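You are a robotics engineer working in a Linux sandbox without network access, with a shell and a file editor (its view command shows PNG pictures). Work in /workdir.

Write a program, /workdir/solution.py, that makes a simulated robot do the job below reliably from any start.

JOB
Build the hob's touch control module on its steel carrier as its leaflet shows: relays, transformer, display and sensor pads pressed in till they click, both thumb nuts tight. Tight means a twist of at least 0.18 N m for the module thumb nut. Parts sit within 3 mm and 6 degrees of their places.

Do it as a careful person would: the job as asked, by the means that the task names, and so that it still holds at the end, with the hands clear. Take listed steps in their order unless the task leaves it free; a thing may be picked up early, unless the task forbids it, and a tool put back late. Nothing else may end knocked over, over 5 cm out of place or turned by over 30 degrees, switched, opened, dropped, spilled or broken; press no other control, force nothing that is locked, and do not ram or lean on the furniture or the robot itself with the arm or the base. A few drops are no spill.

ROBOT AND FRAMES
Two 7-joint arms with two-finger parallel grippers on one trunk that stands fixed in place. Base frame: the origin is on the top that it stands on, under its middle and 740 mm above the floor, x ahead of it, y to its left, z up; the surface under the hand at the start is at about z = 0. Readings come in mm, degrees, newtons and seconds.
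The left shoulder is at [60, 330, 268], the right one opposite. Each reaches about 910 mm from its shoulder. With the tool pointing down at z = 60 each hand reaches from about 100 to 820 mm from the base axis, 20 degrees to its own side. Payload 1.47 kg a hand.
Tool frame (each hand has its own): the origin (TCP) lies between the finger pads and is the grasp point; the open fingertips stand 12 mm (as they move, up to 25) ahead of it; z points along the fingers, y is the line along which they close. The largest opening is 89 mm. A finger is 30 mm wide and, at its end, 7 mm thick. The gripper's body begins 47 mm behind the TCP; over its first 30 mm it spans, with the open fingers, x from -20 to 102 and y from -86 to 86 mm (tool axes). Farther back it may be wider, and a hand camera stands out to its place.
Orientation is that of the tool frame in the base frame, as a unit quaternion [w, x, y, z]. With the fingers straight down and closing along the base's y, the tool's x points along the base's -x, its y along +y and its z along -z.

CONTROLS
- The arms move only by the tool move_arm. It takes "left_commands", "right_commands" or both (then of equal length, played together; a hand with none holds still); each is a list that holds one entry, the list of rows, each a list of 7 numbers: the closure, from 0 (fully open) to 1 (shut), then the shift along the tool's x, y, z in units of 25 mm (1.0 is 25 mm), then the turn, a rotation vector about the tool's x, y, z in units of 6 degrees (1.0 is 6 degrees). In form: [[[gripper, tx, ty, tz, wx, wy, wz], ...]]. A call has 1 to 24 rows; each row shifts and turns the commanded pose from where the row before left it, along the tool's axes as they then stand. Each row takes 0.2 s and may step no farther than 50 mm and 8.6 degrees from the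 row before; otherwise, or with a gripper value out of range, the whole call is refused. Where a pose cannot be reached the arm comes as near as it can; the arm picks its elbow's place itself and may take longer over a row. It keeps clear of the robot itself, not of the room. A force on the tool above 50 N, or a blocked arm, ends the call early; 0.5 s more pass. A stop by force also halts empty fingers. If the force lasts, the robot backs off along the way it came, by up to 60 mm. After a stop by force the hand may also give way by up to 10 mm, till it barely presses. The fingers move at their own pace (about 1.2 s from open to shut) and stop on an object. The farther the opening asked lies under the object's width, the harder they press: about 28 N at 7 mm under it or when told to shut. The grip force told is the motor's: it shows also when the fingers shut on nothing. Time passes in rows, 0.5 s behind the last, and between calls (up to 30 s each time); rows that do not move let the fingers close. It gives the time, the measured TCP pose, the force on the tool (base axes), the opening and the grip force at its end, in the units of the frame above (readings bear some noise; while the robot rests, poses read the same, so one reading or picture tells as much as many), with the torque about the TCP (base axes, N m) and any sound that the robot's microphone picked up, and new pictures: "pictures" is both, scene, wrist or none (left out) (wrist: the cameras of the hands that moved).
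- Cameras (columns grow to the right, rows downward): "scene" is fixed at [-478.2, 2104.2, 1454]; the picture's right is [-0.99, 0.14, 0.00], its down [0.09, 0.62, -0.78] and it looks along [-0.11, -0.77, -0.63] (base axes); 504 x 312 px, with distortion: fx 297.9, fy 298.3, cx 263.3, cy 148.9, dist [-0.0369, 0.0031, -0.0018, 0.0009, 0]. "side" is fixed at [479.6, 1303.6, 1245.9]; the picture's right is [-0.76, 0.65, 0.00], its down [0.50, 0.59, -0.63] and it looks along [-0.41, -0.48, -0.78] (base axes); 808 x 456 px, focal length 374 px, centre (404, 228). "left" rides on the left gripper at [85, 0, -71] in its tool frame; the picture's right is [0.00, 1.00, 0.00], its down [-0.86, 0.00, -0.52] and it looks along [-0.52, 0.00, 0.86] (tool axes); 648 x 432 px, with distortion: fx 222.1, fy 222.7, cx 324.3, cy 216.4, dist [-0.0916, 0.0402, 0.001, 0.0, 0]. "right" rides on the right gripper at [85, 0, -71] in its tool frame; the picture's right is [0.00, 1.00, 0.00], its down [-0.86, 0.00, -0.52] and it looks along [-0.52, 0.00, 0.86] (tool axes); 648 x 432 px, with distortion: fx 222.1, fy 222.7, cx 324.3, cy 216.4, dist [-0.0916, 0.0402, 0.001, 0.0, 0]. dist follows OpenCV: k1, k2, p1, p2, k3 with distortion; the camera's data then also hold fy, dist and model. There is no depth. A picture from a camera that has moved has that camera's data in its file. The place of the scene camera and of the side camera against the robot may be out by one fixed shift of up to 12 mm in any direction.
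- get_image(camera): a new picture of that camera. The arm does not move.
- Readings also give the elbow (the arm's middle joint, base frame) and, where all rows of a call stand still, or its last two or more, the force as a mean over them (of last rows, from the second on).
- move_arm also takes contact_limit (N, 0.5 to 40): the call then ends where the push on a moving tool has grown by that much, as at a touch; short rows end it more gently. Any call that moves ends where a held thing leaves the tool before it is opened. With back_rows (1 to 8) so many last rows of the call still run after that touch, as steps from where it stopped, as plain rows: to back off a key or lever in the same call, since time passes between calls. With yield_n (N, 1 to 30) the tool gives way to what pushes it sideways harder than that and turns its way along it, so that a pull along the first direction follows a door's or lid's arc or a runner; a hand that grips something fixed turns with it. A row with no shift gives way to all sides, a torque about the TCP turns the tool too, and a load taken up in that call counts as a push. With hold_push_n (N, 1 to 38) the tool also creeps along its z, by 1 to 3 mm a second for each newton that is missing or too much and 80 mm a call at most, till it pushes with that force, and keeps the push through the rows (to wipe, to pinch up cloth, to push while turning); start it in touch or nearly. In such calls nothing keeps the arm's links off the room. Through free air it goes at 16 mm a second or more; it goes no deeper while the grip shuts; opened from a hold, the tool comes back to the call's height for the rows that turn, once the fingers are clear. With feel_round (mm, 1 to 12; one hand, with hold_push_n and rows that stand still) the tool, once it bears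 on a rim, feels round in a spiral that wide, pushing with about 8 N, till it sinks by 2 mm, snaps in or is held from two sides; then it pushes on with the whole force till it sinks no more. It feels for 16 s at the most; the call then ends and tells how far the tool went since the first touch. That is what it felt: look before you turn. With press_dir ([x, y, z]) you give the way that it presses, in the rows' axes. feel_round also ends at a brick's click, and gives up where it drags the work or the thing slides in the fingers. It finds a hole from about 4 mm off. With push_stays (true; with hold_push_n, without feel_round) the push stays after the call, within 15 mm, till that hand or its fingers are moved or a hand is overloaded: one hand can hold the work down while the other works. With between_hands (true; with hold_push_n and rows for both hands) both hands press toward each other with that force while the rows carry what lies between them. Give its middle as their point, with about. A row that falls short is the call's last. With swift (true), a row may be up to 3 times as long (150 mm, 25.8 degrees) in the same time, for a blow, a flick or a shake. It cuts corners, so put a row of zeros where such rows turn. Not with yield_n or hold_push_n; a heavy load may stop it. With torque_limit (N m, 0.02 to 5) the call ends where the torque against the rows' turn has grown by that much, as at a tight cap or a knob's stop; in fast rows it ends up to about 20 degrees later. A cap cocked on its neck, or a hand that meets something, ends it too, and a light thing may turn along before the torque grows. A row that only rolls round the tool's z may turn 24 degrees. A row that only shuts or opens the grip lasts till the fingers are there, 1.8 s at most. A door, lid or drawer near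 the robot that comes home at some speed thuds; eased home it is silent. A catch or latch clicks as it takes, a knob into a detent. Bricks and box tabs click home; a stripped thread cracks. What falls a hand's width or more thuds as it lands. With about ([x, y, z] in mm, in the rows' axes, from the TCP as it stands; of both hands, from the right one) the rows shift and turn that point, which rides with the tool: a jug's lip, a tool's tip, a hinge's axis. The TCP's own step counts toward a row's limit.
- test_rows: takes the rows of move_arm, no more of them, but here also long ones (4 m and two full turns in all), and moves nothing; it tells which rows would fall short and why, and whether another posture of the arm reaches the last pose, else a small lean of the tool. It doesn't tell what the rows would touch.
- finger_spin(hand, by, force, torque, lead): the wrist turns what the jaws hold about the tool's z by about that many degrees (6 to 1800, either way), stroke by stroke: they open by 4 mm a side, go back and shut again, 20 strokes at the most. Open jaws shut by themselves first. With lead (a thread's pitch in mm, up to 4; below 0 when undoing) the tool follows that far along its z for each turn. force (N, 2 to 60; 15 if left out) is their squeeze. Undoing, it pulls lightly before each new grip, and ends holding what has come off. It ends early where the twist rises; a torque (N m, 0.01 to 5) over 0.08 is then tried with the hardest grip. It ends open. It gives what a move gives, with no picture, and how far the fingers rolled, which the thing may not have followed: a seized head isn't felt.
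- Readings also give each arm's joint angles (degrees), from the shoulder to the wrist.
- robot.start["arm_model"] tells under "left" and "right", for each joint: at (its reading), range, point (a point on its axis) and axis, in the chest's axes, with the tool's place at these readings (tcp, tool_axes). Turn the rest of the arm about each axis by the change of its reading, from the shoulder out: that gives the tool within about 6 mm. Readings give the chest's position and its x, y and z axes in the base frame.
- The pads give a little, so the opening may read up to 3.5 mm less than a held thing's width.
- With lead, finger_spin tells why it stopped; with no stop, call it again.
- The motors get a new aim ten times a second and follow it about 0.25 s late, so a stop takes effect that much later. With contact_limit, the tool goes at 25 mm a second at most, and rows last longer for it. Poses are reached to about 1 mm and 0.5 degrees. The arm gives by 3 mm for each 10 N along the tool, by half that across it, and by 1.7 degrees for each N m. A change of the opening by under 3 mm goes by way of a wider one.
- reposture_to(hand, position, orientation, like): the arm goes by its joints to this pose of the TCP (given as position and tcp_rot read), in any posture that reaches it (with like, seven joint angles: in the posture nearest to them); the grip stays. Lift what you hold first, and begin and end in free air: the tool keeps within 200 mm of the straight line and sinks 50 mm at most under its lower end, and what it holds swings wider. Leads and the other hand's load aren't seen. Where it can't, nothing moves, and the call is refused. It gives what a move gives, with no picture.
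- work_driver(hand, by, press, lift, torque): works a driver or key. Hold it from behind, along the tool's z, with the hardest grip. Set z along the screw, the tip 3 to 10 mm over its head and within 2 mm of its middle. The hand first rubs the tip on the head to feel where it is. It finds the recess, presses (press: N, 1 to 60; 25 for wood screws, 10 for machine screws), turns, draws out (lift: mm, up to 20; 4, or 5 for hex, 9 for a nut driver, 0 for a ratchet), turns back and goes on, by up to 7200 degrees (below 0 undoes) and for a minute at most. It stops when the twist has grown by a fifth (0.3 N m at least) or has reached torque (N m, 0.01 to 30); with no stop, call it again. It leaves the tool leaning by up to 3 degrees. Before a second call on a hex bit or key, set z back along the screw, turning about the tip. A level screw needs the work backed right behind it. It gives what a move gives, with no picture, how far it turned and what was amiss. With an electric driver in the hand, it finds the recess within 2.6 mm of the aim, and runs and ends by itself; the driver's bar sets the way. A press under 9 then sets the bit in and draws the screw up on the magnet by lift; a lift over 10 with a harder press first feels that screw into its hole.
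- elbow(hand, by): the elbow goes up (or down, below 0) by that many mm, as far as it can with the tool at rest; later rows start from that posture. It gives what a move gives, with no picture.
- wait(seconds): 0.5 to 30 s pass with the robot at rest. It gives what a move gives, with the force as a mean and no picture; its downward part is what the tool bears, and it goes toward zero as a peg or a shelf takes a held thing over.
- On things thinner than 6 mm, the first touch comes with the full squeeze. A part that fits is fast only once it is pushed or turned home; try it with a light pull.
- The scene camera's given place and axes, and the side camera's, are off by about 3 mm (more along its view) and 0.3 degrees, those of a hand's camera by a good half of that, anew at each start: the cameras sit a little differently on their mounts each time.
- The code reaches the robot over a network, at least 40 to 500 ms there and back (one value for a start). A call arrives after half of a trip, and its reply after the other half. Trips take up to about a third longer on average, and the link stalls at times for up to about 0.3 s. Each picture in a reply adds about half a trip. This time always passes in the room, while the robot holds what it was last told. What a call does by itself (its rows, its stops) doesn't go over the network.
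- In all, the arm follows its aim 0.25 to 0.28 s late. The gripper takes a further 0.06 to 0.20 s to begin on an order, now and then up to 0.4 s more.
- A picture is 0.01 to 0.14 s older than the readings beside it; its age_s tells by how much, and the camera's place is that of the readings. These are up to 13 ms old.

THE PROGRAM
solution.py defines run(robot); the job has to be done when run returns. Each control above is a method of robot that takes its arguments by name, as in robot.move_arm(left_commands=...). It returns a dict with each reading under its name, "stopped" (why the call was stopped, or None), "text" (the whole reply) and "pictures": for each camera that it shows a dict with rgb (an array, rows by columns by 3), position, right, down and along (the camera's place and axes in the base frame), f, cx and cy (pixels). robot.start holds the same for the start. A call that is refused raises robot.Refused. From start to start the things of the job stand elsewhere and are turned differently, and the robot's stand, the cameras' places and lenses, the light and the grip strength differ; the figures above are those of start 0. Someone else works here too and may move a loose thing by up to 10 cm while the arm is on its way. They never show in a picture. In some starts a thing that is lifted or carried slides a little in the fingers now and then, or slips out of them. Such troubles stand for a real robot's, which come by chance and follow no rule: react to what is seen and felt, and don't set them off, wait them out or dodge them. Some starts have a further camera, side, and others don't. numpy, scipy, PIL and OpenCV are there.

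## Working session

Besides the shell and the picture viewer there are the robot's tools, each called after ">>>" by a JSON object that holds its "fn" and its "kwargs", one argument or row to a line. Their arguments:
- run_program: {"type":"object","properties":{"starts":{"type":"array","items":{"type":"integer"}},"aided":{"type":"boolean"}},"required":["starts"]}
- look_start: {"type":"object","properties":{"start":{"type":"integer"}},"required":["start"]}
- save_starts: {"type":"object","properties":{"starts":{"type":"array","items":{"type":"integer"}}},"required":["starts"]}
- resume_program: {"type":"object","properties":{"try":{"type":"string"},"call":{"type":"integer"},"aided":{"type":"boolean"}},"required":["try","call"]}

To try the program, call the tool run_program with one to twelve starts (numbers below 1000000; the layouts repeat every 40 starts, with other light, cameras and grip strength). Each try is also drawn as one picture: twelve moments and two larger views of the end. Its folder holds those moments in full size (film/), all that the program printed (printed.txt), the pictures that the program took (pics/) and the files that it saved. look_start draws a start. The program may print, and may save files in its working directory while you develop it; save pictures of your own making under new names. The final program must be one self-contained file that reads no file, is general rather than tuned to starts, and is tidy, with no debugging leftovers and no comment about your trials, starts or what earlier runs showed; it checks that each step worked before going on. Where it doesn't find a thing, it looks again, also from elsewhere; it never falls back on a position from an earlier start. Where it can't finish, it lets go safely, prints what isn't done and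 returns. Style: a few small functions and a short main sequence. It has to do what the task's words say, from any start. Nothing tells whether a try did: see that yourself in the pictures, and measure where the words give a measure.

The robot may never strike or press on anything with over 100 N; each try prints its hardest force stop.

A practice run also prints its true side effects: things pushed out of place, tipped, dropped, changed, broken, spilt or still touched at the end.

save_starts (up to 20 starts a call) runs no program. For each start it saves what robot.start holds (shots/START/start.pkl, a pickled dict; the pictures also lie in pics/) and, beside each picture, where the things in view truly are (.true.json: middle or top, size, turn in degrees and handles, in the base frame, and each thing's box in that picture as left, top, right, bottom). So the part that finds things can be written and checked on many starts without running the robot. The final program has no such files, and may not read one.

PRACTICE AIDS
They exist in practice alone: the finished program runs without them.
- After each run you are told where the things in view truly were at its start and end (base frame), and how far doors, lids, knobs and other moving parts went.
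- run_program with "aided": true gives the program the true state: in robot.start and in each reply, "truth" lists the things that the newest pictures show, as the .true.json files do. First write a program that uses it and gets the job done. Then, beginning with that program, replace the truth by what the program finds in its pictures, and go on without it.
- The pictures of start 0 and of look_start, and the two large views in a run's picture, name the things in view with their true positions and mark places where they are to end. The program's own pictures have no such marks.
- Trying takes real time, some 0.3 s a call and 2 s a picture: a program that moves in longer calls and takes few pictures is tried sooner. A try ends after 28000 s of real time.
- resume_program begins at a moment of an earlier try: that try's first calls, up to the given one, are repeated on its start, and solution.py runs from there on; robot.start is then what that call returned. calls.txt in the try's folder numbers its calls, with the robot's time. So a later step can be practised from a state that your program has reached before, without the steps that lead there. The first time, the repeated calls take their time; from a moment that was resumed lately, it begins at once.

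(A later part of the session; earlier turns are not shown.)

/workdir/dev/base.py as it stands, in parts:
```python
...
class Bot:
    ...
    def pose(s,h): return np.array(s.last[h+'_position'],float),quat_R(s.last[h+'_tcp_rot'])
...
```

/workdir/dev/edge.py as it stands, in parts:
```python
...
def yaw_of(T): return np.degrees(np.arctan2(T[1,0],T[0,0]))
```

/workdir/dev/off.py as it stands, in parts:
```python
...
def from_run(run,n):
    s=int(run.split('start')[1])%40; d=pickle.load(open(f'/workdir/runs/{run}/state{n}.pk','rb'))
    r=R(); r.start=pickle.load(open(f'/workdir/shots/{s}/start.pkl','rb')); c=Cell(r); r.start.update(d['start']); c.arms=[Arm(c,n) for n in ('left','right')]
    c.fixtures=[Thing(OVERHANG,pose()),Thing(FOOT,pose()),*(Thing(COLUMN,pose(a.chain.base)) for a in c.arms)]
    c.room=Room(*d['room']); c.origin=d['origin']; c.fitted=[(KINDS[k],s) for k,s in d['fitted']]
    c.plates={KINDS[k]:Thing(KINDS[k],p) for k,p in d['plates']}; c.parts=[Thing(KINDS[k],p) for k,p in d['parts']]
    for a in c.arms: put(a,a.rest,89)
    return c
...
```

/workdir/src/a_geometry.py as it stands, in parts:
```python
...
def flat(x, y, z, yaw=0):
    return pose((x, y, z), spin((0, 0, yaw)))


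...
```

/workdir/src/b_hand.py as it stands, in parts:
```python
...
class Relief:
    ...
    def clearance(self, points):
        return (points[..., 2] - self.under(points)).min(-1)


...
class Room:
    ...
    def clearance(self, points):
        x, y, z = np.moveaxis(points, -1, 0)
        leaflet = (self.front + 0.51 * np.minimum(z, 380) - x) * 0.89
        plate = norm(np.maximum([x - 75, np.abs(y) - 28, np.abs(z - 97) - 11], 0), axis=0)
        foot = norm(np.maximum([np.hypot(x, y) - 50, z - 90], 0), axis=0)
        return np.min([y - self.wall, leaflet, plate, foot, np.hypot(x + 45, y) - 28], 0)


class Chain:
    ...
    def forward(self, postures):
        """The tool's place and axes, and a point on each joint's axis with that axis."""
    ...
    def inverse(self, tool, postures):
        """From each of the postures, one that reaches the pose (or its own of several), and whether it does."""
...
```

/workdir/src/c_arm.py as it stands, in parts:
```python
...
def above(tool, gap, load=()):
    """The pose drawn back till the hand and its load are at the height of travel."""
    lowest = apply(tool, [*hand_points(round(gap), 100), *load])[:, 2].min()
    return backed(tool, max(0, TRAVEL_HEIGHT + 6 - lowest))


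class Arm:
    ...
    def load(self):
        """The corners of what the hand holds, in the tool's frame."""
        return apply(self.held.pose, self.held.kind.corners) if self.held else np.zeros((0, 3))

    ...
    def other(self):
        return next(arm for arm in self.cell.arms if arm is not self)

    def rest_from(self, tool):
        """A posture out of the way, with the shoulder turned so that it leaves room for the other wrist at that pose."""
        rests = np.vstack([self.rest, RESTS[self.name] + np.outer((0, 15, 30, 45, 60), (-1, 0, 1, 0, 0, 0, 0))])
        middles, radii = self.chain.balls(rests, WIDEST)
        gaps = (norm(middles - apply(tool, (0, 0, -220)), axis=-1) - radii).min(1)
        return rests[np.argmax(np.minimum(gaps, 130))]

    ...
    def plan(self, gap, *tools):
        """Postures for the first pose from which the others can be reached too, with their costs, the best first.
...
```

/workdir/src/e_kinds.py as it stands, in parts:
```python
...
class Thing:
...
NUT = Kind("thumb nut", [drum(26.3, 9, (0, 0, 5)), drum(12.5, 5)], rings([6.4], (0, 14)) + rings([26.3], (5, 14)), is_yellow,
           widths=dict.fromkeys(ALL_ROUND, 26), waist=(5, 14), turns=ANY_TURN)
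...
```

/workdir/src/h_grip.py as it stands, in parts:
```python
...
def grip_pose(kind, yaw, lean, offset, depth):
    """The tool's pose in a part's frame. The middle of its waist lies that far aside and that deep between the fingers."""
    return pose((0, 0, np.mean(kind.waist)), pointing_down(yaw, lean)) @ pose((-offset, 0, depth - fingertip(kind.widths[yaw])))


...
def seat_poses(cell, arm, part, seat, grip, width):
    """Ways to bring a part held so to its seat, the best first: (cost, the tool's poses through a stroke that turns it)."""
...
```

```bash
cd /workdir/dev; export OMP_NUM_THREADS=1 OPENBLAS_NUM_THREADS=1; cat > /tmp/sing.py <<'EOF'
from off import *
c=from_run('049_start49',1); a=c.arms[1]
np.set_printoptions(precision=1)
T=pose((432.9,-214.8,30.3),Rotation.from_quat([0.867,0.498,0,0]).as_matrix())
def sv(q):
    place,turn,points,axes=a.chain.forward(np.array(q))
    e=np.concatenate([np.cross(axes, place[:, None] - points) / 300, axes], 2); return np.linalg.svd(e)[1][:,-1]
hi=above(T,67)
for cost,q in a.plan(67,hi,T):
    q2=a.chain.inverse(T,q[None])[0]
    print(round(cost,1),q,q2[0],'sv',(sv([q,q2[0]])*100).round(),'room',a.clearance(np.array([q,q2[0]]),67,a.other.joints)[0])
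import glob
D=[d for f in glob.glob('/workdir/runs/051*/drift.pk') for d in pickle.load(open(f,'rb'))]
print(np.sort([100*sv(d['J']).min() for d in D]))
print(np.sort([np.abs(d['J'][1]-d['J'][0])[[0,2,4]].max() for d in D]))
EOF
PYTHONPATH=.:$PYTHONPATH python /tmp/sing.py
```

```text
3.9 [ 118.4   23.5 -101.9  141.2   31.4   48.5  -66.4] [ 82.5  19.2 -61.5 143.9  34.1  31.2 -67.4] sv [24. 23.] room [58.5 62. ]
3.9 [ 17.9  -5.1  -0.7 142.8  -0.1  42.3 -42.5] [ 17.9   8.3  -0.7 145.7   0.3  26.  -42.7] sv [43. 30.] room [40.3 61.2]
4.0 [ 18.3  -5.1  -1.1 142.8  -0.1  42.3 -42.4] [ 18.3   8.3  -1.1 145.7   0.4  26.  -42.8] sv [43. 30.] room [40.1 61.5]
4.0 [ 24.5  -5.1  -7.3 142.8  -1.   42.3 -41.8] [ 24.6   8.4  -7.1 145.7   2.4  26.  -44.3] sv [42. 30.] room [37.4 61.9]
4.0 [ 27.   -5.2  -9.8 142.8  -1.3  42.3 -41.6] [ 27.2   8.4  -9.5 145.7   3.2  26.  -44.9] sv [42. 30.] room [36.3 62. ]
4.0 [ 13.5  -5.1   3.6 142.8   0.5  42.3 -42.9] [ 13.5   8.3   3.5 145.7  -1.2  26.  -41.7] sv [43. 30.] room [42.2 57.9]
4.0 [ 59.   -6.8 -41.9 142.7  -6.7  42.6 -37.4] [ 59.2  11.1 -40.  145.3  15.8  27.1 -54.1] sv [29. 24.] room [18.4 61.9]
4.0 [ 58.9  -6.8 -41.7 142.7  -6.7  42.6 -37.5] [ 59.1  11.  -39.9 145.3  15.7  27.1 -54. ] sv [29. 24.] room [18.6 61.9]
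4.0 [ 12.3  -5.1   4.9 142.8   0.7  42.3 -43. ] [ 12.2   8.3   4.7 145.7  -1.6  26.  -41.4] sv [43. 30.] room [42.7 57. ]
4.0 [ 56.4  -6.6 -39.2 142.7  -6.1  42.6 -37.9] [ 56.7  10.7 -37.6 145.3  14.5  26.9 -53.2] sv [31. 24.] room [20.4 61.9]
4.0 [ 54.1  -6.4 -37.  142.7  -5.7  42.5 -38.2] [ 54.5  10.4 -35.6 145.4  13.4  26.8 -52.4] sv [32. 25.] room [21.9 61.9]
4.0 [ 41.9  -5.6 -24.7 142.7  -3.5  42.4 -39.9] [ 42.2   9.1 -24.  145.6   8.3  26.3 -48.7] sv [37. 27.] room [29.1 61.9]
4.0 [ 49.2  -6.  -32.1 142.7  -4.7  42.5 -39. ] [ 49.7   9.8 -31.  145.5  11.3  26.6 -50.8] sv [34. 26.] room [25.  61.9]
4.1 [ 120.7   20.3 -103.9  141.6   27.4   46.9  -63.3] [ 76.8  16.  -56.3 144.5  27.9  29.4 -63. ] sv [21. 22.] room [55.5 61.9]
4.2 [ -2.5  -5.4  19.7 142.8   2.7  42.4 -44.6] [ -2.9   8.8  19.2 145.6  -6.5  26.2 -37.8] sv [38. 28.] room [49.6 45.1]
4.2 [-64.4 -29.   80.1 140.5  37.6  51.5 -71. ] [-90.8 -25.1 112.2 142.9  43.2  35.  -73.9] sv [27. 26.] room [101.3  61.9]
4.2 [ -6.   -5.5  23.2 142.7   3.2  42.4 -45. ] [ -6.3   9.   22.5 145.6  -7.8  26.3 -36.9] sv [37. 28.] room [51.4 42.2]
4.2 [ -8.   -5.6  25.2 142.7   3.6  42.4 -45.3] [ -8.3   9.1  24.4 145.6  -8.5  26.4 -36.3] sv [36. 27.] room [52.4 40.4]
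4.5 [-56.8 -17.5  73.7 141.8  23.7  45.7 -60.6] [-96.4 -19.9 117.4 143.8  35.2  31.6 -68.2] sv [20. 23.] room [101.3  62. ]
4.6 [-57.  -17.7  74.  141.8  24.   45.8 -60.8] [-98.6 -18.4 119.5 144.1  32.4  30.7 -66.2] sv [20. 22.] room [101.3  62. ]
5.1 [ 75.7  -9.6 -58.5 142.5 -12.   43.2 -33.4] [ 70.4  13.6 -50.4 144.9  22.5  28.1 -59. ] sv [22. 22.] room [ 1.1 62. ]
5.2 [-17.4  -6.2  34.6 142.7   5.2  42.5 -46.5] [-17.8  10.1  33.3 145.4 -12.3  26.7 -33.5] sv [33. 25.] room [58.  31.2]
5.4 [-19.   -6.3  36.2 142.7   5.5  42.5 -46.8] [-19.4  10.3  34.9 145.4 -13.1  26.8 -33. ] sv [32. 25.] room [59.1 29.4]
6.0 [-24.3  -6.8  41.5 142.7   6.6  42.6 -47.6] [-24.5  11.   39.7 145.3 -15.5  27.  -31.2] sv [30. 24.] room [62.9 23.4]
6.0 [-24.4  -6.8  41.6 142.7   6.7  42.6 -47.6] [-24.6  11.   39.8 145.3 -15.6  27.1 -31.1] sv [29. 24.] room [63.  23.3]
6.7 [-51.  -13.3  68.1 142.2  17.9  44.2 -56.1] [-28.5  11.7  43.4 145.2 -17.7  27.3 -29.6] sv [19. 23.] room [101.3  18.1]
7.4 [ 133.3   11.4 -116.1  142.4   14.9   43.6  -53.8] [ 148.9  -12.2 -134.1  145.3  -19.1   27.4  -28.6] sv [20. 22.] room [40.6 12.4]
7.5 [-45.1 -10.8  62.3 142.4  13.9  43.5 -53.1] [-33.9  12.9  48.4 145.1 -20.9  27.8 -27.3] sv [21. 22.] room [88.2 10. ]
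7.5 [-45.  -10.7  62.2 142.4  13.9  43.5 -53.1] [-34.   12.9  48.5 145.1 -21.   27.8 -27.3] sv [21. 22.] room [88.1  9.8]
7.8 [-39.7  -9.2  56.9 142.6  11.4  43.1 -51.2] [-35.9  13.6  50.3 144.9 -22.4  28.1 -26.2] sv [23. 22.] room [79.1  6.2]
7.9 [ 141.8    8.9 -124.5  142.6   10.8   43.   -50.8] [ 144.6  -13.4 -130.1  145.   -22.1   28.1  -26.4] sv [23. 22.] room [32.1  7.1]
7.9 [ 140.2    9.3 -122.9  142.6   11.4   43.1  -51.2] [ 144.1  -13.6 -129.7  144.9  -22.4   28.1  -26.2] sv [23. 22.] room [33.6  6.2]
[19.  26.4 28.3 28.8 28.8 29.1 30.1 31.2 31.9 32.4 33.  34.4 35.  35.1 36.2 36.7 36.7 36.8 37.6 38.3 38.8 38.8 38.9 39.1 39.2 39.4 40.1 40.1 40.6 40.7 42.2
 42.4 42.8 42.9 43.  43.2 43.2 43.5 43.6 43.7 43.8 44.  44.1 44.2 45.  45.5 45.6 47. ]
[ 0.2  0.3  0.4  0.5  0.5  0.6  0.6  0.6  0.8  0.9  1.   1.2  1.3  1.7  1.8  2.   2.5  2.5  2.6  2.6  2.6  2.8  3.2  3.4  3.9  4.1  4.4  4.5  4.8  5.4  5.7
  6.2  6.4  7.1  7.4  7.9  8.6  8.9  8.9  9.1  9.1 10.9 11.2 11.6 11.8 11.8 12.1 16.2]
```

```bash
cd /workdir/dev; export OMP_NUM_THREADS=1 OPENBLAS_NUM_THREADS=1; cat > /tmp/nutopt.py <<'EOF'
from off import *
c=from_run('049_start49',10); np.set_printoptions(precision=0)
print(NUT.turns,NUT.holds,NUT.widths)
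for a in c.arms:
    for cost,tools in seat_poses(c,a,Thing(NUT,pose()),flat(104,0,60),grip_pose(NUT,0,0,0,3),26):
        q=a.plan(37,above(tools[0],26),*tools)[0][1][None]; out=[]
        for T in [tools[0]@flat(0,0,0,r) for r in range(0,91,15)]:
            q=a.chain.inverse(T,q)[0]; out.append(a.clearance(q,37,a.other.rest_from(T))[1][0])
        print(a.name,round(cost,1),round(yaw_of(tools[0])),round(yaw_of(tools[-1])),q[0],np.array(out))
EOF
PYTHONPATH=.:$PYTHONPATH python /tmp/nutopt.py; cd ..; grep -c "no room for the strokes" runs/0{43,45,49}*/log.txt | grep -v ":0"; cat src/e_kinds.py | sed -n 1,134p
```

```text
range(0, 360, 15) ((0, 4),) {0: 26, 30: 26, 60: 26, 90: 26, 120: 26, 150: 26, 180: 26, 210: 26, 240: 26, 270: 26, 300: 26, 330: 26}
right -4.3 -120 150 [ 74.  22.  19. 113. -10.  46. -52.] [7. 6. 7. 5. 3. 3. 6.]
right -4.3 -105 165 [ 67.  23.  26. 113. -14.  47. -64.] [7. 6. 6. 6. 4. 3. 3.]
right -4.3 -135 135 [ 74.  22.  18. 113.  -9.  46. -38.] [7. 6. 5. 3. 3. 6. 6.]
right -3.2 -90 -180 [ 50.  29.  45. 112. -27.  50. -71.] [7. 6. 6. 6. 6. 4. 2.]
right -1.5 -75 -165 [ 33.  46.  69. 110. -50.  61. -72.] [7. 6. 6. 6. 6. 6. 4.]
right 2.7 -60 -150 [-149.  -50. -108.  109.  -54.   64.  -84.] [7. 6. 6. 6. 6. 6. 6.]
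runs/049_start49/log.txt:13
# ---------------------------------------------------------------- the things of the job

@dataclass(eq=False)
class Kind:
    """A kind of thing. Its frame lies in the middle of its underside.

    solids, lines: its convex pieces, and flat outlines that show on them
    colour:        the test that its pixels pass
    twins:         the turns that leave its shape as it is
    mark:          (face, reader) for what tells the twins apart; the reader gives 1 or more where it is plain
    widths:        its width between the fingers, for each yaw of the tool at which it can be held
    waist:         the heights between which the fingers may hold it
    turns:         the yaws with which it fits its seat
    holds:         how far aside and how deep the middle of its waist may lie between the fingers when it is fitted
    """
    name: str
    solids: list
    lines: tuple = ()
    colour: callable = is_not_blue
    twins: tuple = ((0, 0, 0),)
    mark: tuple = ()
    widths: dict = None
    waist: tuple = ()
    turns: tuple = (0,)
    holds: tuple = ((0, 4),)

    @property
    def is_round(self):
        return len(self.turns) > 2

    @cached_property
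    def corners(self):
        return np.vstack(self.solids)

    @cached_property
    def middle(self):
        return (self.corners.min(0) + self.corners.max(0)) / 2

    @cached_property
    def outlines(self):
        return [*self.solids, *self.lines]


@dataclass(eq=False)
class Thing:
    kind: Kind
    pose: np.ndarray

    @property
    def solids(self):
        return self.kind.solids

    @property
    def middle(self):
        return apply(self.pose, self.kind.middle)

    def turned(self, vector):
        middle = self.kind.middle
        return Thing(self.kind, self.pose @ pose(middle, spin(vector)) @ pose(-middle))


def faces(solid):
    return [solid[solid[:, axis] == bound[axis]] for axis in range(3) for bound in (solid.min(0), solid.max(0))]


def rings(widths, heights, xs=(0,)):
    return [drum(width, 0, (x, 0, height)) for width in widths for height in heights for x in xs]


def read_label(tones):
    """The relay's rating is printed in white, above its middle."""
    above, on, below = (tones([(x, -10.7, z) for x in range(-5, 6)])[:, 0].mean() for z in (17.5, 14, 10))
    return ((above + below) / 2 - on) / .15


def read_hole(tones):
    """The pad has a hole in its underside."""
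    return (tones(drum(9, 0))[:, 2].min() - tones(drum(1.2, 0))[:, 2].mean()) / .15


def read_digits(tones):
    return -tones([(x, y, 14) for x in range(-15, 16, 2) for y in (-3, 0, 3)])[:, 1].mean() / .1


def read_coil(tones):
    return (tones([(0, -9, 20.4), (0, 9, 20.4)])[:, 1].mean() - tones([(-10, 0, 24), (10, 0, 24)])[:, 1].mean()) / .3


def read_terminal(tones):
    return -tones([(x, -40, 24) for x in range(-100, -39, 3)])[:, 0].mean() / .3


def read_pegs(tones):
    """The mat bears two thin pegs."""
    return np.mean([np.clip(np.percentile(tones(drum(22, 0, (x, 80, 17)))[:, 0], 15) - tones(drum(4, 2, (x, 80, 17)))[:, 0].min(), 0, .4)
                    for x in (-90, -30)]) / .4


HALF_TURN, BOX_TURNS = ((0, 0, 0), (0, 0, 180)), ((0, 0, 0), (0, 0, 180), (180, 0, 0), (0, 180, 0))
STUDS, RELAY_PLACES, PAD_PLACES = (-104, 104), (-75, -45, -15, 15), (-70, -35, 70)
ALL_ROUND, ANY_TURN, EDGE_HOLDS = range(0, 360, 30), range(0, 360, 15), tuple(product((0, -40, 40), (7.5, 3.4)))

RELAY = Kind("relay", [box((15.4, 21.4, 20))], faces(box((15.4, 21.4, 20))), is_blue, BOX_TURNS, ((0, -1, 0), read_label),
             {0: 22, 180: 22, 90: 16, 270: 16}, (0, 20), (0, 180))
TRANSFORMER = Kind("transformer", [box((31.5, 27.5, 6)), box((31.5, 10.3, 18), (0, 0, 6)), box((18, 25.2, 12), (0, 0, 8.4))],
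                   [box((31.5, 10.3, 0), (0, 0, 24))], mark=(UP, read_coil),
                   widths={0: 26, 180: 26, 90: 32, 270: 32}, waist=(8, 20), turns=(0, 180))
SPACER = Kind("spacer", [drum(15, 30)], rings((6.6, 15), (0, 30)), is_grey, BOX_TURNS[::2], (),
              dict.fromkeys(ALL_ROUND, 15), (0, 30), ANY_TURN)
NUT = Kind("thumb nut", [drum(26.3, 9, (0, 0, 5)), drum(12.5, 5)], rings([6.4], (0, 14)) + rings([26.3], (5, 14)), is_yellow,
           widths=dict.fromkeys(ALL_ROUND, 26), waist=(5, 14), turns=ANY_TURN)
DISPLAY = Kind("display", [box((40, 18, 14))], [box((37, 15, 0), (0, 0, 14)), *faces(box((40, 18, 14)))[:4]], is_grey,
               BOX_TURNS[::2], (UP, read_digits), {0: 18, 180: 18, 90: 40, 270: 40}, (4, 14), (0, 180))
PAD = Kind("sensor pad", [drum(15.6, 15)], rings([15.6], (0, 15)), is_grey, BOX_TURNS[::2], ((0, 0, -1), read_hole),
           dict.fromkeys(ALL_ROUND, 16), (0, 15), ANY_TURN)

CARRIER = Kind("carrier", [box((249.5, 67.3, 3), (0, 0, 12)), box((269, 89.5, 12)), box((69.5, 12, 12), (-70, -38, 12)),
                           *(drum(5.8, 59, (x, 0, 15)) for x in STUDS)], (), is_black, HALF_TURN, (UP, read_terminal))
POWER_BOARD = Kind("power board", [box((240, 56, 3)), box((36.6, 32.6, 4), (60, 0, 3)),
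                                   *(box((20.6, 26.6, 4), (x, 0, 3)) for x in RELAY_PLACES)],
                   rings([15], [3], STUDS), is_brown, HALF_TURN, (), {0: 56, 180: 56}, (0, 3), (0,), EDGE_HOLDS)
TOUCH_BOARD = Kind("touch board", [box((240, 56, 3)), box((44.6, 22.6, 4), (18, 0, 3)),
                                   *(drum(3, 7, (x, 0, 3)) for x in PAD_PLACES)],
                   rings([15], [3], STUDS) + rings([21], [3], PAD_PLACES), is_green, HALF_TURN, (), {0: 56, 180: 56}, (0, 3), (0,), EDGE_HOLDS)
MAT = Kind("mat", [box((238, 218, 1), (0, 0, 8)), box((250, 230, 8)), *(drum(5, 12, (x, 80, 9)) for x in (-90, -30))],
           (), is_mat, HALF_TURN, (UP, read_pegs))
RACK = Kind("rack", [box((290, 245, 12)), *(box((16, 200, 12), (x, 0, 12)) for x in (-60, 60))])
COLUMN = Kind("column", [drum(128, 14), drum(92, 200)])
FOOT = Kind("foot of the trunk", [drum(102, 60), drum(84, 95)])
OVERHANG = Kind("plate on the trunk", [box((135, 56, 22), (8, 0, 86))])
MAT_TOP, CARRIER_TOP, RACK_TOP = 9, 15, 24
BOARDS, CLICKING = (POWER_BOARD, TOUCH_BOARD), (RELAY, TRANSFORMER, DISPLAY, PAD)
```

```bash
cd /workdir; cat src/a_geometry.py src/f_find.py
```

```text
"""Builds the hob's touch control module on its steel carrier, in the order of the leaflet.

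Lengths are in mm and angles in degrees. A pose is a 4 x 4 matrix, in the base frame unless said otherwise.
"""
from collections import Counter
from contextlib import suppress
from dataclasses import dataclass
from functools import cached_property, lru_cache
from itertools import cycle, islice, product

import cv2
import numpy as np
from numpy.linalg import inv, norm
from scipy.optimize import least_squares
from scipy.spatial.transform import Rotation


class Trouble(Exception):
    """A step did not work out."""


class Lost(Exception):
    """There is no use in trying a step again."""


# ---------------------------------------------------------------- geometry

UP = (0, 0, 1)


def pose(at=(0, 0, 0), turn=np.eye(3)):
    result = np.eye(4)
    result[:3, :3], result[:3, 3] = turn, at
    return result


def spin(vector):
    return Rotation.from_rotvec(vector, degrees=True).as_matrix()


def spin_vector(turn):
    return Rotation.from_matrix(turn).as_rotvec(degrees=True)


def flat(x, y, z, yaw=0):
    return pose((x, y, z), spin((0, 0, yaw)))


def raised(frame, by):
    return flat(0, 0, by) @ frame


def apply(frame, points):
    return np.asarray(points, float) @ frame[:3, :3].T + frame[:3, 3]


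def yaw_of(frame):
    return np.degrees(np.arctan2(frame[1, 0], frame[0, 0]))


def tilt_of(frame):
    return np.degrees(np.arccos(np.clip(frame[2, 2], -1, 1)))


def pointing_down(yaw, lean=0):
    """Tool axes. At yaw 0 the camera is on the robot's side; a lean above 0 raises the camera's side."""
    return spin((0, 0, yaw)) @ spin((0, lean + 180, 0))


def box(size, at=(0, 0, 0)):
    """Corners of a box that stands on the given point."""
    return np.array([[x, y, z] for x in (-.5, .5) for y in (-.5, .5) for z in (0, 1)]) * size + at


def drum(width, height, at=(0, 0, 0)):
    """Corners of an upright cylinder that stands on the given point."""
    angles = np.radians(np.arange(0, 360, 15))
    levels = (0, height) if height else (0,)
    return np.array([[np.cos(a) * width / 2, np.sin(a) * width / 2, z] for a in angles for z in levels]) + at


def skin(solid, step):
    """Points all over the box that bounds a solid."""
    low, high = solid.min(0), solid.max(0)
    grid = np.stack(np.meshgrid(*[np.linspace(a, b, int((b - a) / step) + 2) for a, b in zip(low, high)]), -1)
    grid = grid.reshape(-1, 3)
    return grid[((grid == low) | (grid == high)).any(1)]


# ---------------------------------------------------------------- finding things in pictures

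def chart(low, high, z, cell):
    """A level grid of points."""
    x, y = np.meshgrid(np.arange(low[0], high[0], cell), np.arange(low[1], high[1], cell), indexing="ij")
    return np.stack([x, y, np.full(x.shape, float(z))], -1)


def patches(mask):
    """The connected patches of a mask, the largest first."""
    labels = cv2.connectedComponents(mask.astype(np.uint8))[1]
    return [labels == label for label in np.argsort(-np.bincount(labels.ravel())[1:]) + 1]


def votes(views, masks, usable, points):
    """For each point, how many views show it within their mask, and how many show it at all."""
    return (sum(view.pick(mask & free, points) > .5 for view, mask, free in zip(views, masks, usable)),
            sum(view.pick(free, points) > .5 for view, free in zip(views, usable)))


def measure_room(views):
    points = chart((0, -900), (700, 400), 0, 3)
    wood = opened(votes(views, [view.where(is_wood) for view in views], [view.clear for view in views], points)[0], 5)
    return Room(np.percentile(np.where(wood, points[..., 1], 0).min(1)[wood.any(1)], 25),
                np.percentile(np.where(wood, points[..., 0], 0).max(0)[wood.any(0)], 60))


def facing(thing, eye):
    """How squarely the thing's marked face looks at the eye."""
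    return thing.pose[:3, :3] @ thing.kind.mark[0] @ (eye - thing.middle) / norm(eye - thing.middle)


def marked(views, thing):
    """How plainly the mark shows where it would be on the thing, from 0 to 1; None where no view can tell."""
    views = [view for view in views if thing.kind.mark and facing(thing, view.eye) > .45
             and view.shows(apply(thing.pose, [thing.kind.middle]))[0]]
    if not views:
        return None
    view = max(views, key=lambda view: facing(thing, view.eye) ** 2 / norm(view.eye - thing.middle))
    return np.clip(thing.kind.mark[1](lambda points: view.pick(view.tones, apply(thing.pose, [points]))[0]), 0, 1)


def belief(views, thing):
    reading = marked(views, thing)
    return .4 if reading is None else reading


def plate_guesses(views, kind, level, low, high):
    """Poses on that level at which the first solid of a big flat thing covers its colour best."""
    (length, width, _), top = np.ptp(kind.solids[0], axis=0), kind.solids[0][:, 2].max()
    points, pattern = chart(low, high, level + top, 3), chart((-180, -180), (181, 181), 0, 3)
    coloured, seen = votes(views, [view.where(kind.colour) for view in views], [view.clear for view in views], points)
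    share, options = (coloured / np.maximum(seen, 1)).astype(np.float32), []
    for yaw in range(0, 180, 3):
        outside = (np.abs(apply(flat(0, 0, 0, -yaw), pattern)[..., :2]) - (length / 2, width / 2)).max(-1)
        inner, border = outside < 0, (outside > 0) & (outside < 12)
        match = cv2.filter2D(share, -1, inner / inner.sum() - .5 * border / border.sum(), borderType=cv2.BORDER_CONSTANT)
        options.append((match.max(), flat(*points.reshape(-1, 3)[match.argmax(), :2], level, yaw)))
    return [frame for match, frame in sorted(options, key=lambda option: -option[0])[:5] if match > .2]


def find_plate(views, kind, levels, low, high):
    """A big flat thing that stands on one of these levels; None if there is none."""
    fits = []
    for level in levels:
        for frame, twin in product(plate_guesses(views, kind, level, low, high), kind.twins):
            near = sorted(views, key=lambda view: norm(view.eye - frame[:3, 3]) / (view.shows(frame[None, :3, 3])[0] + .1))[:4]
            place, share = fit(near, Thing(kind, frame).turned(twin).pose, kind.outlines, (4, 4, 0, 0, 0, 2), (6, 4, 2.5, 1.5))
            if share > .15:
                fits.append((share + belief(near, Thing(kind, place)) / 4, Thing(kind, place)))
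        if any(score > .7 for score, _ in fits):
            break
    return max(fits, key=lambda result: result[0], default=(0, None))[1]


def tangents(view, mask, usable, middle, reach=34):
    """Planes from the camera that touch the mask's patch at that point, as rows of outward normal and offset."""
    sight, pixel = (middle - view.eye) / norm(middle - view.eye), view.project(middle)
    ways = drum(2, 0) @ Rotation.align_vectors(sight, UP)[0].as_matrix().T
    window = usable & view.covered(pose(middle), [reach * ways], 1)
    rims = cv2.findContours((mask & window).astype(np.uint8), cv2.RETR_EXTERNAL, cv2.CHAIN_APPROX_NONE)[0]
    rims = [rim[:, 0] for rim in rims if cv2.pointPolygonTest(rim, pixel.tolist(), True) > -4]
    if not rims:
        return np.zeros((0, 4))
    rim = np.vstack(rims)
    rays = view.rays(rim)
    slopes = rays @ ways.T / (rays @ sight)[:, None]
    normals = ways - slopes.max(0)[:, None] * sight
    normals /= norm(normals, axis=1, keepdims=True)
    columns, rows = rim[slopes.argmax(0)].T
    return np.c_[normals, normals @ view.eye][cv2.erode(window.astype(np.uint8), np.ones((5, 5)))[rows, columns] > 0]


def between_planes(kind, planes):
    """Guesses at how the part may lie so that it touches the planes: (mean miss, thing, whether it lies flat)."""
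    normals, offsets, corners = planes[:, :3], planes[:, 3], kind.corners - kind.middle

    def room(turns):
        return offsets - (normals @ turns @ corners.T).max(-1)

    def misses(values):
        return np.r_[room(spin(values[3:]) @ turn) - normals @ values[:3], values[3:] / 10]

    def guess(place, turn, lies_flat):
        miss = np.sqrt(np.log1p((room(turn) - normals @ place) ** 2).mean())
        return miss, Thing(kind, pose(place, turn) @ pose(-kind.middle)), lies_flat

    for lying in ((0, 0), (45, 0), (90, 0), (135, 0), (180, 0), (0, 90)):
        turns = spin(np.outer(np.arange(144) * 5, UP)) @ spin((*lying, 0))
        heights = np.repeat((0, MAT_TOP), 72) - (corners @ turns[0, 2]).min()
        left = room(turns) - np.outer(heights, normals[:, 2])
        places = left @ np.linalg.pinv(normals[:, :2]).T
        best = np.abs(left - places @ normals[:, :2].T).sum(1).argmin()
        place, turn = np.r_[places[best], heights[best]], turns[best]
        if sum(lying) % 90 == 0:
            yield guess(place, turn, True)
        values = least_squares(misses, np.r_[place, 0, 0, 0], loss="cauchy", x_scale=(1, 1, 1, 4, 4, 4), max_nfev=20).x
        yield guess(values[:3], spin(values[3:]) @ turn, False)


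def identify(views, usable, cells):
    """Guesses at what stands on these points, and how; the best first."""
    middle, guesses = cells.mean(0), []
    near = sorted(zip(views, usable), key=lambda pair: norm(pair[0].eye - middle))
    near = [(view, free) for view, free in near if view.pick(free, cells[None]).mean() > .7][:5]
    blue, yellow = (np.mean([view.pick(view.where(test), cells[None]) for view, _ in near] or 0)
                    for test in (is_blue, is_yellow))
    others = [TRANSFORMER, NUT] if yellow > .1 else [TRANSFORMER, PAD, SPACER, DISPLAY]
    for kind in [RELAY] if blue > .3 else [NUT] if yellow > .8 else others:
        planes = [tangents(view, view.foreground & view.where(kind.colour) | view.black & (kind in (TRANSFORMER, DISPLAY)),
                           free, middle) for view, free in near]
        if sum(len(some) > 8 for some in planes) >= 2:
            guesses += between_planes(kind, np.vstack(planes))
    return sorted(guesses, key=lambda guess: guess[0])


def find_parts(views, room, low, high, others, share):
    """For each small thing within the bounds, a list of guesses. It must show in that share of the views."""
    points, found = chart(low, high, MAT_TOP + 2.5, 1.5), []
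    usable = [view.clear & (room.clearance(view.ground) > 3) & (view.ground[..., 0] > -55) for view in views]

    def explain(thing):
        for view, free in zip(views, usable):
            free &= ~view.covered(thing.pose, thing.solids, 2)

    def unexplained():
        taken, seen = votes(views, [view.foreground for view in views], usable, points)
        return [points[patch] for patch in patches(opened((taken >= 2) & (taken >= share * seen), 3))]

    for thing in others:
        explain(thing)
    for _ in range(2):
        for cells in unexplained():
            guesses = identify(views, usable, cells) if 30 < len(cells) < 1500 else []
            if guesses and guesses[0][0] < 1.4:
                found.append(guesses)
                explain(guesses[0][1])
    return found + [[(0, Thing(Kind("something", [np.vstack([cells * (1, 1, 0), cells + (0, 0, 14)])]), pose()), False)]
                    for cells in unexplained() if len(cells) > 20]


def sharpen(views, guesses, neighbours):
    """Fits the guesses to the edges. Gives the best one, its share of fitting outline, and its lead over other ways of lying."""
    options = []
    for miss, thing, lies_flat in guesses:
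        if miss < guesses[0][0] + .7:
            kind, slack = thing.kind, (1.5, 1.5, .6, 0, 0, 5) if lies_flat else (1.5, 1.5, 1.5, 6, 6, 6)
            thing = max((thing.turned(twin) for twin in kind.twins), key=lambda twin: belief(views, twin))
            frame, share = fit(views, thing.pose @ pose(kind.middle), [solid - kind.middle for solid in kind.outlines],
                               slack, (4, 3, 2, 1.5, 1.5), blockers=neighbours)
            thing = max((Thing(kind, frame @ pose(-kind.middle)).turned(twin) for twin in kind.twins),
                        key=lambda twin: belief(views, twin))
            options.append((share + .08 * lies_flat + .12 * belief(views, thing), share, thing))
    score, share, best = max(options, key=lambda option: option[0])
    rivals = [other for other, _, thing in options
              if thing.kind is not best.kind or abs(abs(thing.pose[2, 2]) - abs(best.pose[2, 2])) > .2]
    return best, share, score - max(rivals, default=0)
```

```bash
cd /workdir; cat src/d_view.py; cat dev/slips.py
```

```text
# ---------------------------------------------------------------- pictures and outlines

WOOD, WIDE_SEARCH, LEVEL = (-.42, .03, -.7), (7, 4, 2.5, 1.5, 1.5), (3, 3, 0, 0, 0, 1.5)


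@lru_cache
def mounted_camera(*mount):
    return CAMERA @ pose(mount[:3], spin(mount[3:]))


def opened(mask, size):
    kernel = np.ones((size, size), np.uint8)
    return cv2.dilate(cv2.erode(mask.astype(np.uint8), kernel), kernel, anchor=((size - 1) // 2,) * 2) > 0


def is_wood(blue, green, light):
    return (-.4 < blue) & (blue < .17) & (np.abs(green) < .12)


def is_mat(blue, green, light):
    return (.62 < blue) & (blue < .92) & (np.abs(green) < .06)


def is_blue(blue, green, light):
    return (blue > .92) | (blue > .5) & (green < -.07)


def is_yellow(blue, green, light):
    return (blue < -.4) & (green > .15)


def is_grey(blue, green, light):
    return (blue < .7) & (green < .15)


def is_black(blue, green, light):
    return (np.abs(blue - .4) < .2) & (np.abs(green) < .12) & (light < -.4)


def is_brown(blue, green, light):
    return (blue < -.25) & (0.02 < green) & (green < .2)


def is_green(blue, green, light):
    return (blue > .35) & (green > .2)


def is_not_blue(blue, green, light):
    return blue < .8


def hidden(eye, frame, solids, points, grow):
    """Which points lie behind the boxes that bound the given solids."""
    eye = apply(inv(frame), eye)
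    sight = apply(inv(frame), points) - eye + 1e-9
    behind = np.zeros(len(points), bool)
    for solid in solids:
        low, high = (solid.min(0) - grow - eye) / sight, (solid.max(0) + grow - eye) / sight
        enter, leave = np.minimum(low, high).max(1), np.maximum(low, high).min(1)
        behind |= (enter < leave) & (enter < .998) & (leave > 0)
    return behind


class View:
    """A picture from a hand's camera. The mount, a correction of the camera's place, is shared with the arm."""

    def __init__(self, picture, tool, gap, mount):
        self.image, self.tool, self.gap, self.mount = picture["rgb"].astype(np.float32), tool, gap, mount
        self.matrix = np.array([[picture["f"], 0, picture["cx"] - .5], [0, picture["fy"], picture["cy"] - .5], [0, 0, 1]])
        self.distortion = np.array(picture["dist"], float)

    @cached_property
    def tones(self):
        """How much bluer, greener and lighter than the table's wood each pixel is, as logarithms."""
        colours = np.log(cv2.GaussianBlur(self.image, (0, 0), .6) + 4)
        white = np.median(colours[405:, 260:390], (0, 1))
        red, green, blue = np.moveaxis(colours - white, -1, 0)
        tones = np.stack([blue - red, green - (red + blue) / 2, (red + green + blue) / 3], -1)
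        wood = tones[(np.abs(tones - WOOD) < (.22, .08, 1.2)).all(-1)]
        return tones - np.median(np.vstack([wood, [WOOD] * 500]), 0).astype(np.float32)

    @cached_property
    def foreground(self):
        """What is neither wood nor mat."""
        return opened(~opened(self.where(is_wood), 3) & ~opened(self.where(is_mat), 3), 4)

    @cached_property
    def black(self):
        """What is far darker than its surroundings."""
        light = np.clip(128 + 40 * self.tones[..., 2], 0, 255).astype(np.uint8)
        return opened(light < cv2.medianBlur(light, 101) - 36.0, 5)

    @cached_property
    def ground(self):
        """Where each pixel's ray meets the table's plane."""
        rays = self.rays(np.stack(np.meshgrid(np.arange(1.5, 648, 4), np.arange(1.5, 432, 4)), -1)).reshape(108, 162, 3)
        return cv2.resize(self.eye + rays * self.eye[2] / np.maximum(-rays[..., 2:], 1e-3), (648, 432))

    @cached_property
    def clear(self):
        """Which pixels the gripper leaves free."""
        frame = np.zeros(self.image.shape[:2], bool)
        frame[2:372, 2:-2] = True
        return frame & ~self.covered(self.tool, [skin(solid, 12) for solid in finger_solids(self.gap)], 0)

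    def where(self, test):
        return test(*np.moveaxis(self.tones, -1, 0))

    def covered(self, frame, solids, grow):
        """The pixels on which the solids show."""
        mask = np.zeros(self.image.shape[:2], np.uint8)
        for solid in solids:
            cv2.fillConvexPoly(mask, cv2.convexHull(np.round(self.project(apply(frame, solid))).astype(np.int32)), 1)
        return cv2.dilate(mask, np.ones((2 * grow + 1,) * 2)) > 0

    def pick(self, image, points):
        """The image's values where the points show; zero outside it."""
        pixels = self.project(points).astype(np.float32)
        return cv2.remap(image.astype(np.float32), pixels[..., 0], pixels[..., 1], cv2.INTER_LINEAR)

    @property
    def camera(self):
        return self.tool @ mounted_camera(*self.mount)

    @property
    def eye(self):
        return self.camera[:3, 3]

    def project(self, points):
        seen = apply(inv(self.camera), points)
        xy = seen[..., :2] / np.maximum(seen[..., 2:], 1)
        r2 = np.minimum((xy ** 2).sum(-1, keepdims=True), 9)
        k1, k2, p1, p2, k3 = self.distortion
        xy = xy * (1 + r2 * (k1 + r2 * (k2 + r2 * k3)) + 2 * (xy @ [p2, p1])[..., None]) + r2 * [p2, p1]
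        return xy * np.diag(self.matrix)[:2] + self.matrix[:2, 2]

    def rays(self, pixels):
        pixels = np.array(pixels, float).reshape(-1, 1, 2)
        xy = cv2.undistortPointsIter(pixels, self.matrix, self.distortion, None, None, (3, 40, 1e-6))[:, 0]
        return np.c_[xy, np.ones(len(xy))] @ self.camera[:3, :3].T

    def sample(self, pixels, image=None):
        pixels = pixels.astype(np.float32)
        return cv2.remap(self.image if image is None else image, pixels[..., 0], pixels[..., 1],
                         cv2.INTER_CUBIC, borderMode=cv2.BORDER_REPLICATE)

    def shows(self, points):
        pixels = self.project(points)
        inside = (pixels > 4).all(1) & (pixels < (643, 372)).all(1)
        return inside & ~hidden(self.eye, self.tool, finger_solids(self.gap), points, 1.5)

    def outline(self, frame, solids, blockers=()):
        """Points along the visible outlines of the solids, in their frame, and the normals there in the picture."""
        rims = [solid[cv2.convexHull(self.project(apply(frame, solid)).astype(np.float32), returnPoints=False)[:, 0]]
                for solid in solids]
        starts, ways = np.vstack(rims), np.vstack([np.roll(rim, -1, 0) - rim for rim in rims])
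        along = self.project(apply(frame, starts + ways)) - self.project(apply(frame, starts))
        lengths = norm(along, axis=1)
        counts = np.clip(lengths / 3, lengths > .8, 25).astype(int)
        sides = np.repeat(np.arange(len(counts)), counts)
        shares = (np.arange(len(sides)) - (np.cumsum(counts) - counts)[sides] + .5) / counts[sides]
        points = starts[sides] + shares[:, None] * ways[sides]
        places, owners = apply(frame, points), np.repeat(np.arange(len(rims)), [len(rim) for rim in rims])[sides]
        seen = self.shows(places)
        for index, solid in enumerate(solids):
            if np.ptp(solid, axis=0).all():
                seen &= ~hidden(self.eye, frame, [solid], places, -.1) | (owners == index)
        for thing in blockers:
            seen &= ~hidden(self.eye, thing.pose, thing.solids, places, .5)
        return points[seen], (along[sides, ::-1] * (1, -1) / lengths[sides, None])[seen]

    def edges(self, pixels, normals, reach):
        """The nearest strong edge across each pixel, and whether there is one."""
        steps = np.arange(-reach - 1, reach + 1.01, .25)
        colours = self.sample(pixels[:, None] + steps[:, None] * normals[:, None])
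        slopes, steps = norm(colours[:, 4:] - colours[:, :-4], axis=2), steps[3:-3]
        peaks = (slopes[:, 1:-1] >= slopes[:, :-2]) & (slopes[:, 1:-1] > slopes[:, 2:])
        best = np.argmax(peaks * slopes[:, 1:-1] * np.exp(-.5 * (steps / reach) ** 2), 1)
        before, top, after = (slopes[np.arange(len(best)), best + k] for k in range(3))
        finer = np.clip((before - after) / np.minimum(2 * (before - 2 * top + after), -1e-6), -1, 1)
        return pixels + (steps[best] + finer / 4)[:, None] * normals, peaks.any(1) & (top > 5)


def fit(views, frame, solids, slack, reaches=(4, 2.5, 1.5, 1.5), axes=np.eye(3), blockers=(), calibrate=False):
    """Moves the solids' outlines onto the edges in the views. Gives the pose and the share of outline that fits.

    The slack says how far the pose may be off along and about the axes. With calibrate, the mount is fitted too.
    """
    mount, values = views[0].mount.copy(), np.zeros(12 if calibrate else 6)

    def moved(values):
        if calibrate:
            views[0].mount[:] = mount + values[6:] * (2, 2, 3, .25, .25, .25)
        change = values[:6] * slack
        return pose(frame[:3, 3] + axes @ change[:3], spin(axes @ change[3:]) @ frame[:3, :3])

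    def misses(values):
        now = moved(values)
        return np.concatenate([((view.project(apply(now, points)) - edges) * normals).sum(1)
                               for view, points, edges, normals in matches])

    for reach in reaches:
        now, matches, total = moved(values), [], 0
        for view in views:
            points, normals = view.outline(now, solids, blockers)
            if len(points):
                edges, found = view.edges(view.project(apply(now, points)), normals, reach)
                matches.append((view, points[found], edges[found], normals[found]))
                total += len(points)
        if total < 12:
            return moved(0 * values), 0.0
        errors, step = misses(values), 0 * values
        slopes = np.stack([(misses(values + .01 * unit) - errors) / .01 for unit in np.eye(len(values))])
        for _ in range(8):
            weighted = slopes / (1 + ((errors + step @ slopes) / (.2 * reach + .1)) ** 2)
            step = -np.linalg.solve(weighted @ slopes.T + np.eye(len(values)), weighted @ errors + values)
        values = values + step
    return moved(values), np.exp(-.5 * (misses(values) / .5) ** 2).sum() / total
import re,glob,sys
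for f in sorted(glob.glob(f'/workdir/runs/{sys.argv[1]}_start*/log.txt')):
    n=0; pend=None; sl=[]
    for l in open(f):
        if '> take ' in l: src=re.search(r'take +(\w+ [a-z ]+ \[[^\]]*\])',l).group(1)
        if '< take True' in l: n+=1; t0=float(l.split()[1])
        if ' slid ' in l:
            z=float(re.search(r'slid \[([^\]]*)\]',l).group(1).split()[2])
            if abs(z)>1.5: sl.append(z)
        if 'left the tool' in l: pend=f"{l.split()[0]} {re.sub(' +',' ',src)} slip in {l.split()[3]} at {re.search(r'} (.[^]]*.)',l).group(1)} after {float(l.split()[1])-t0:.1f}s"; k=src.split(' [')[0].split()[-1]
        if pend and '< survey' in l: print('   ',pend,'->',re.findall(r"\('[a-z ]*%s', ([^)]*)\)"%k,l)); pend=None
    print(f.split('/')[-2],'carries',n,'slides',sl)
```

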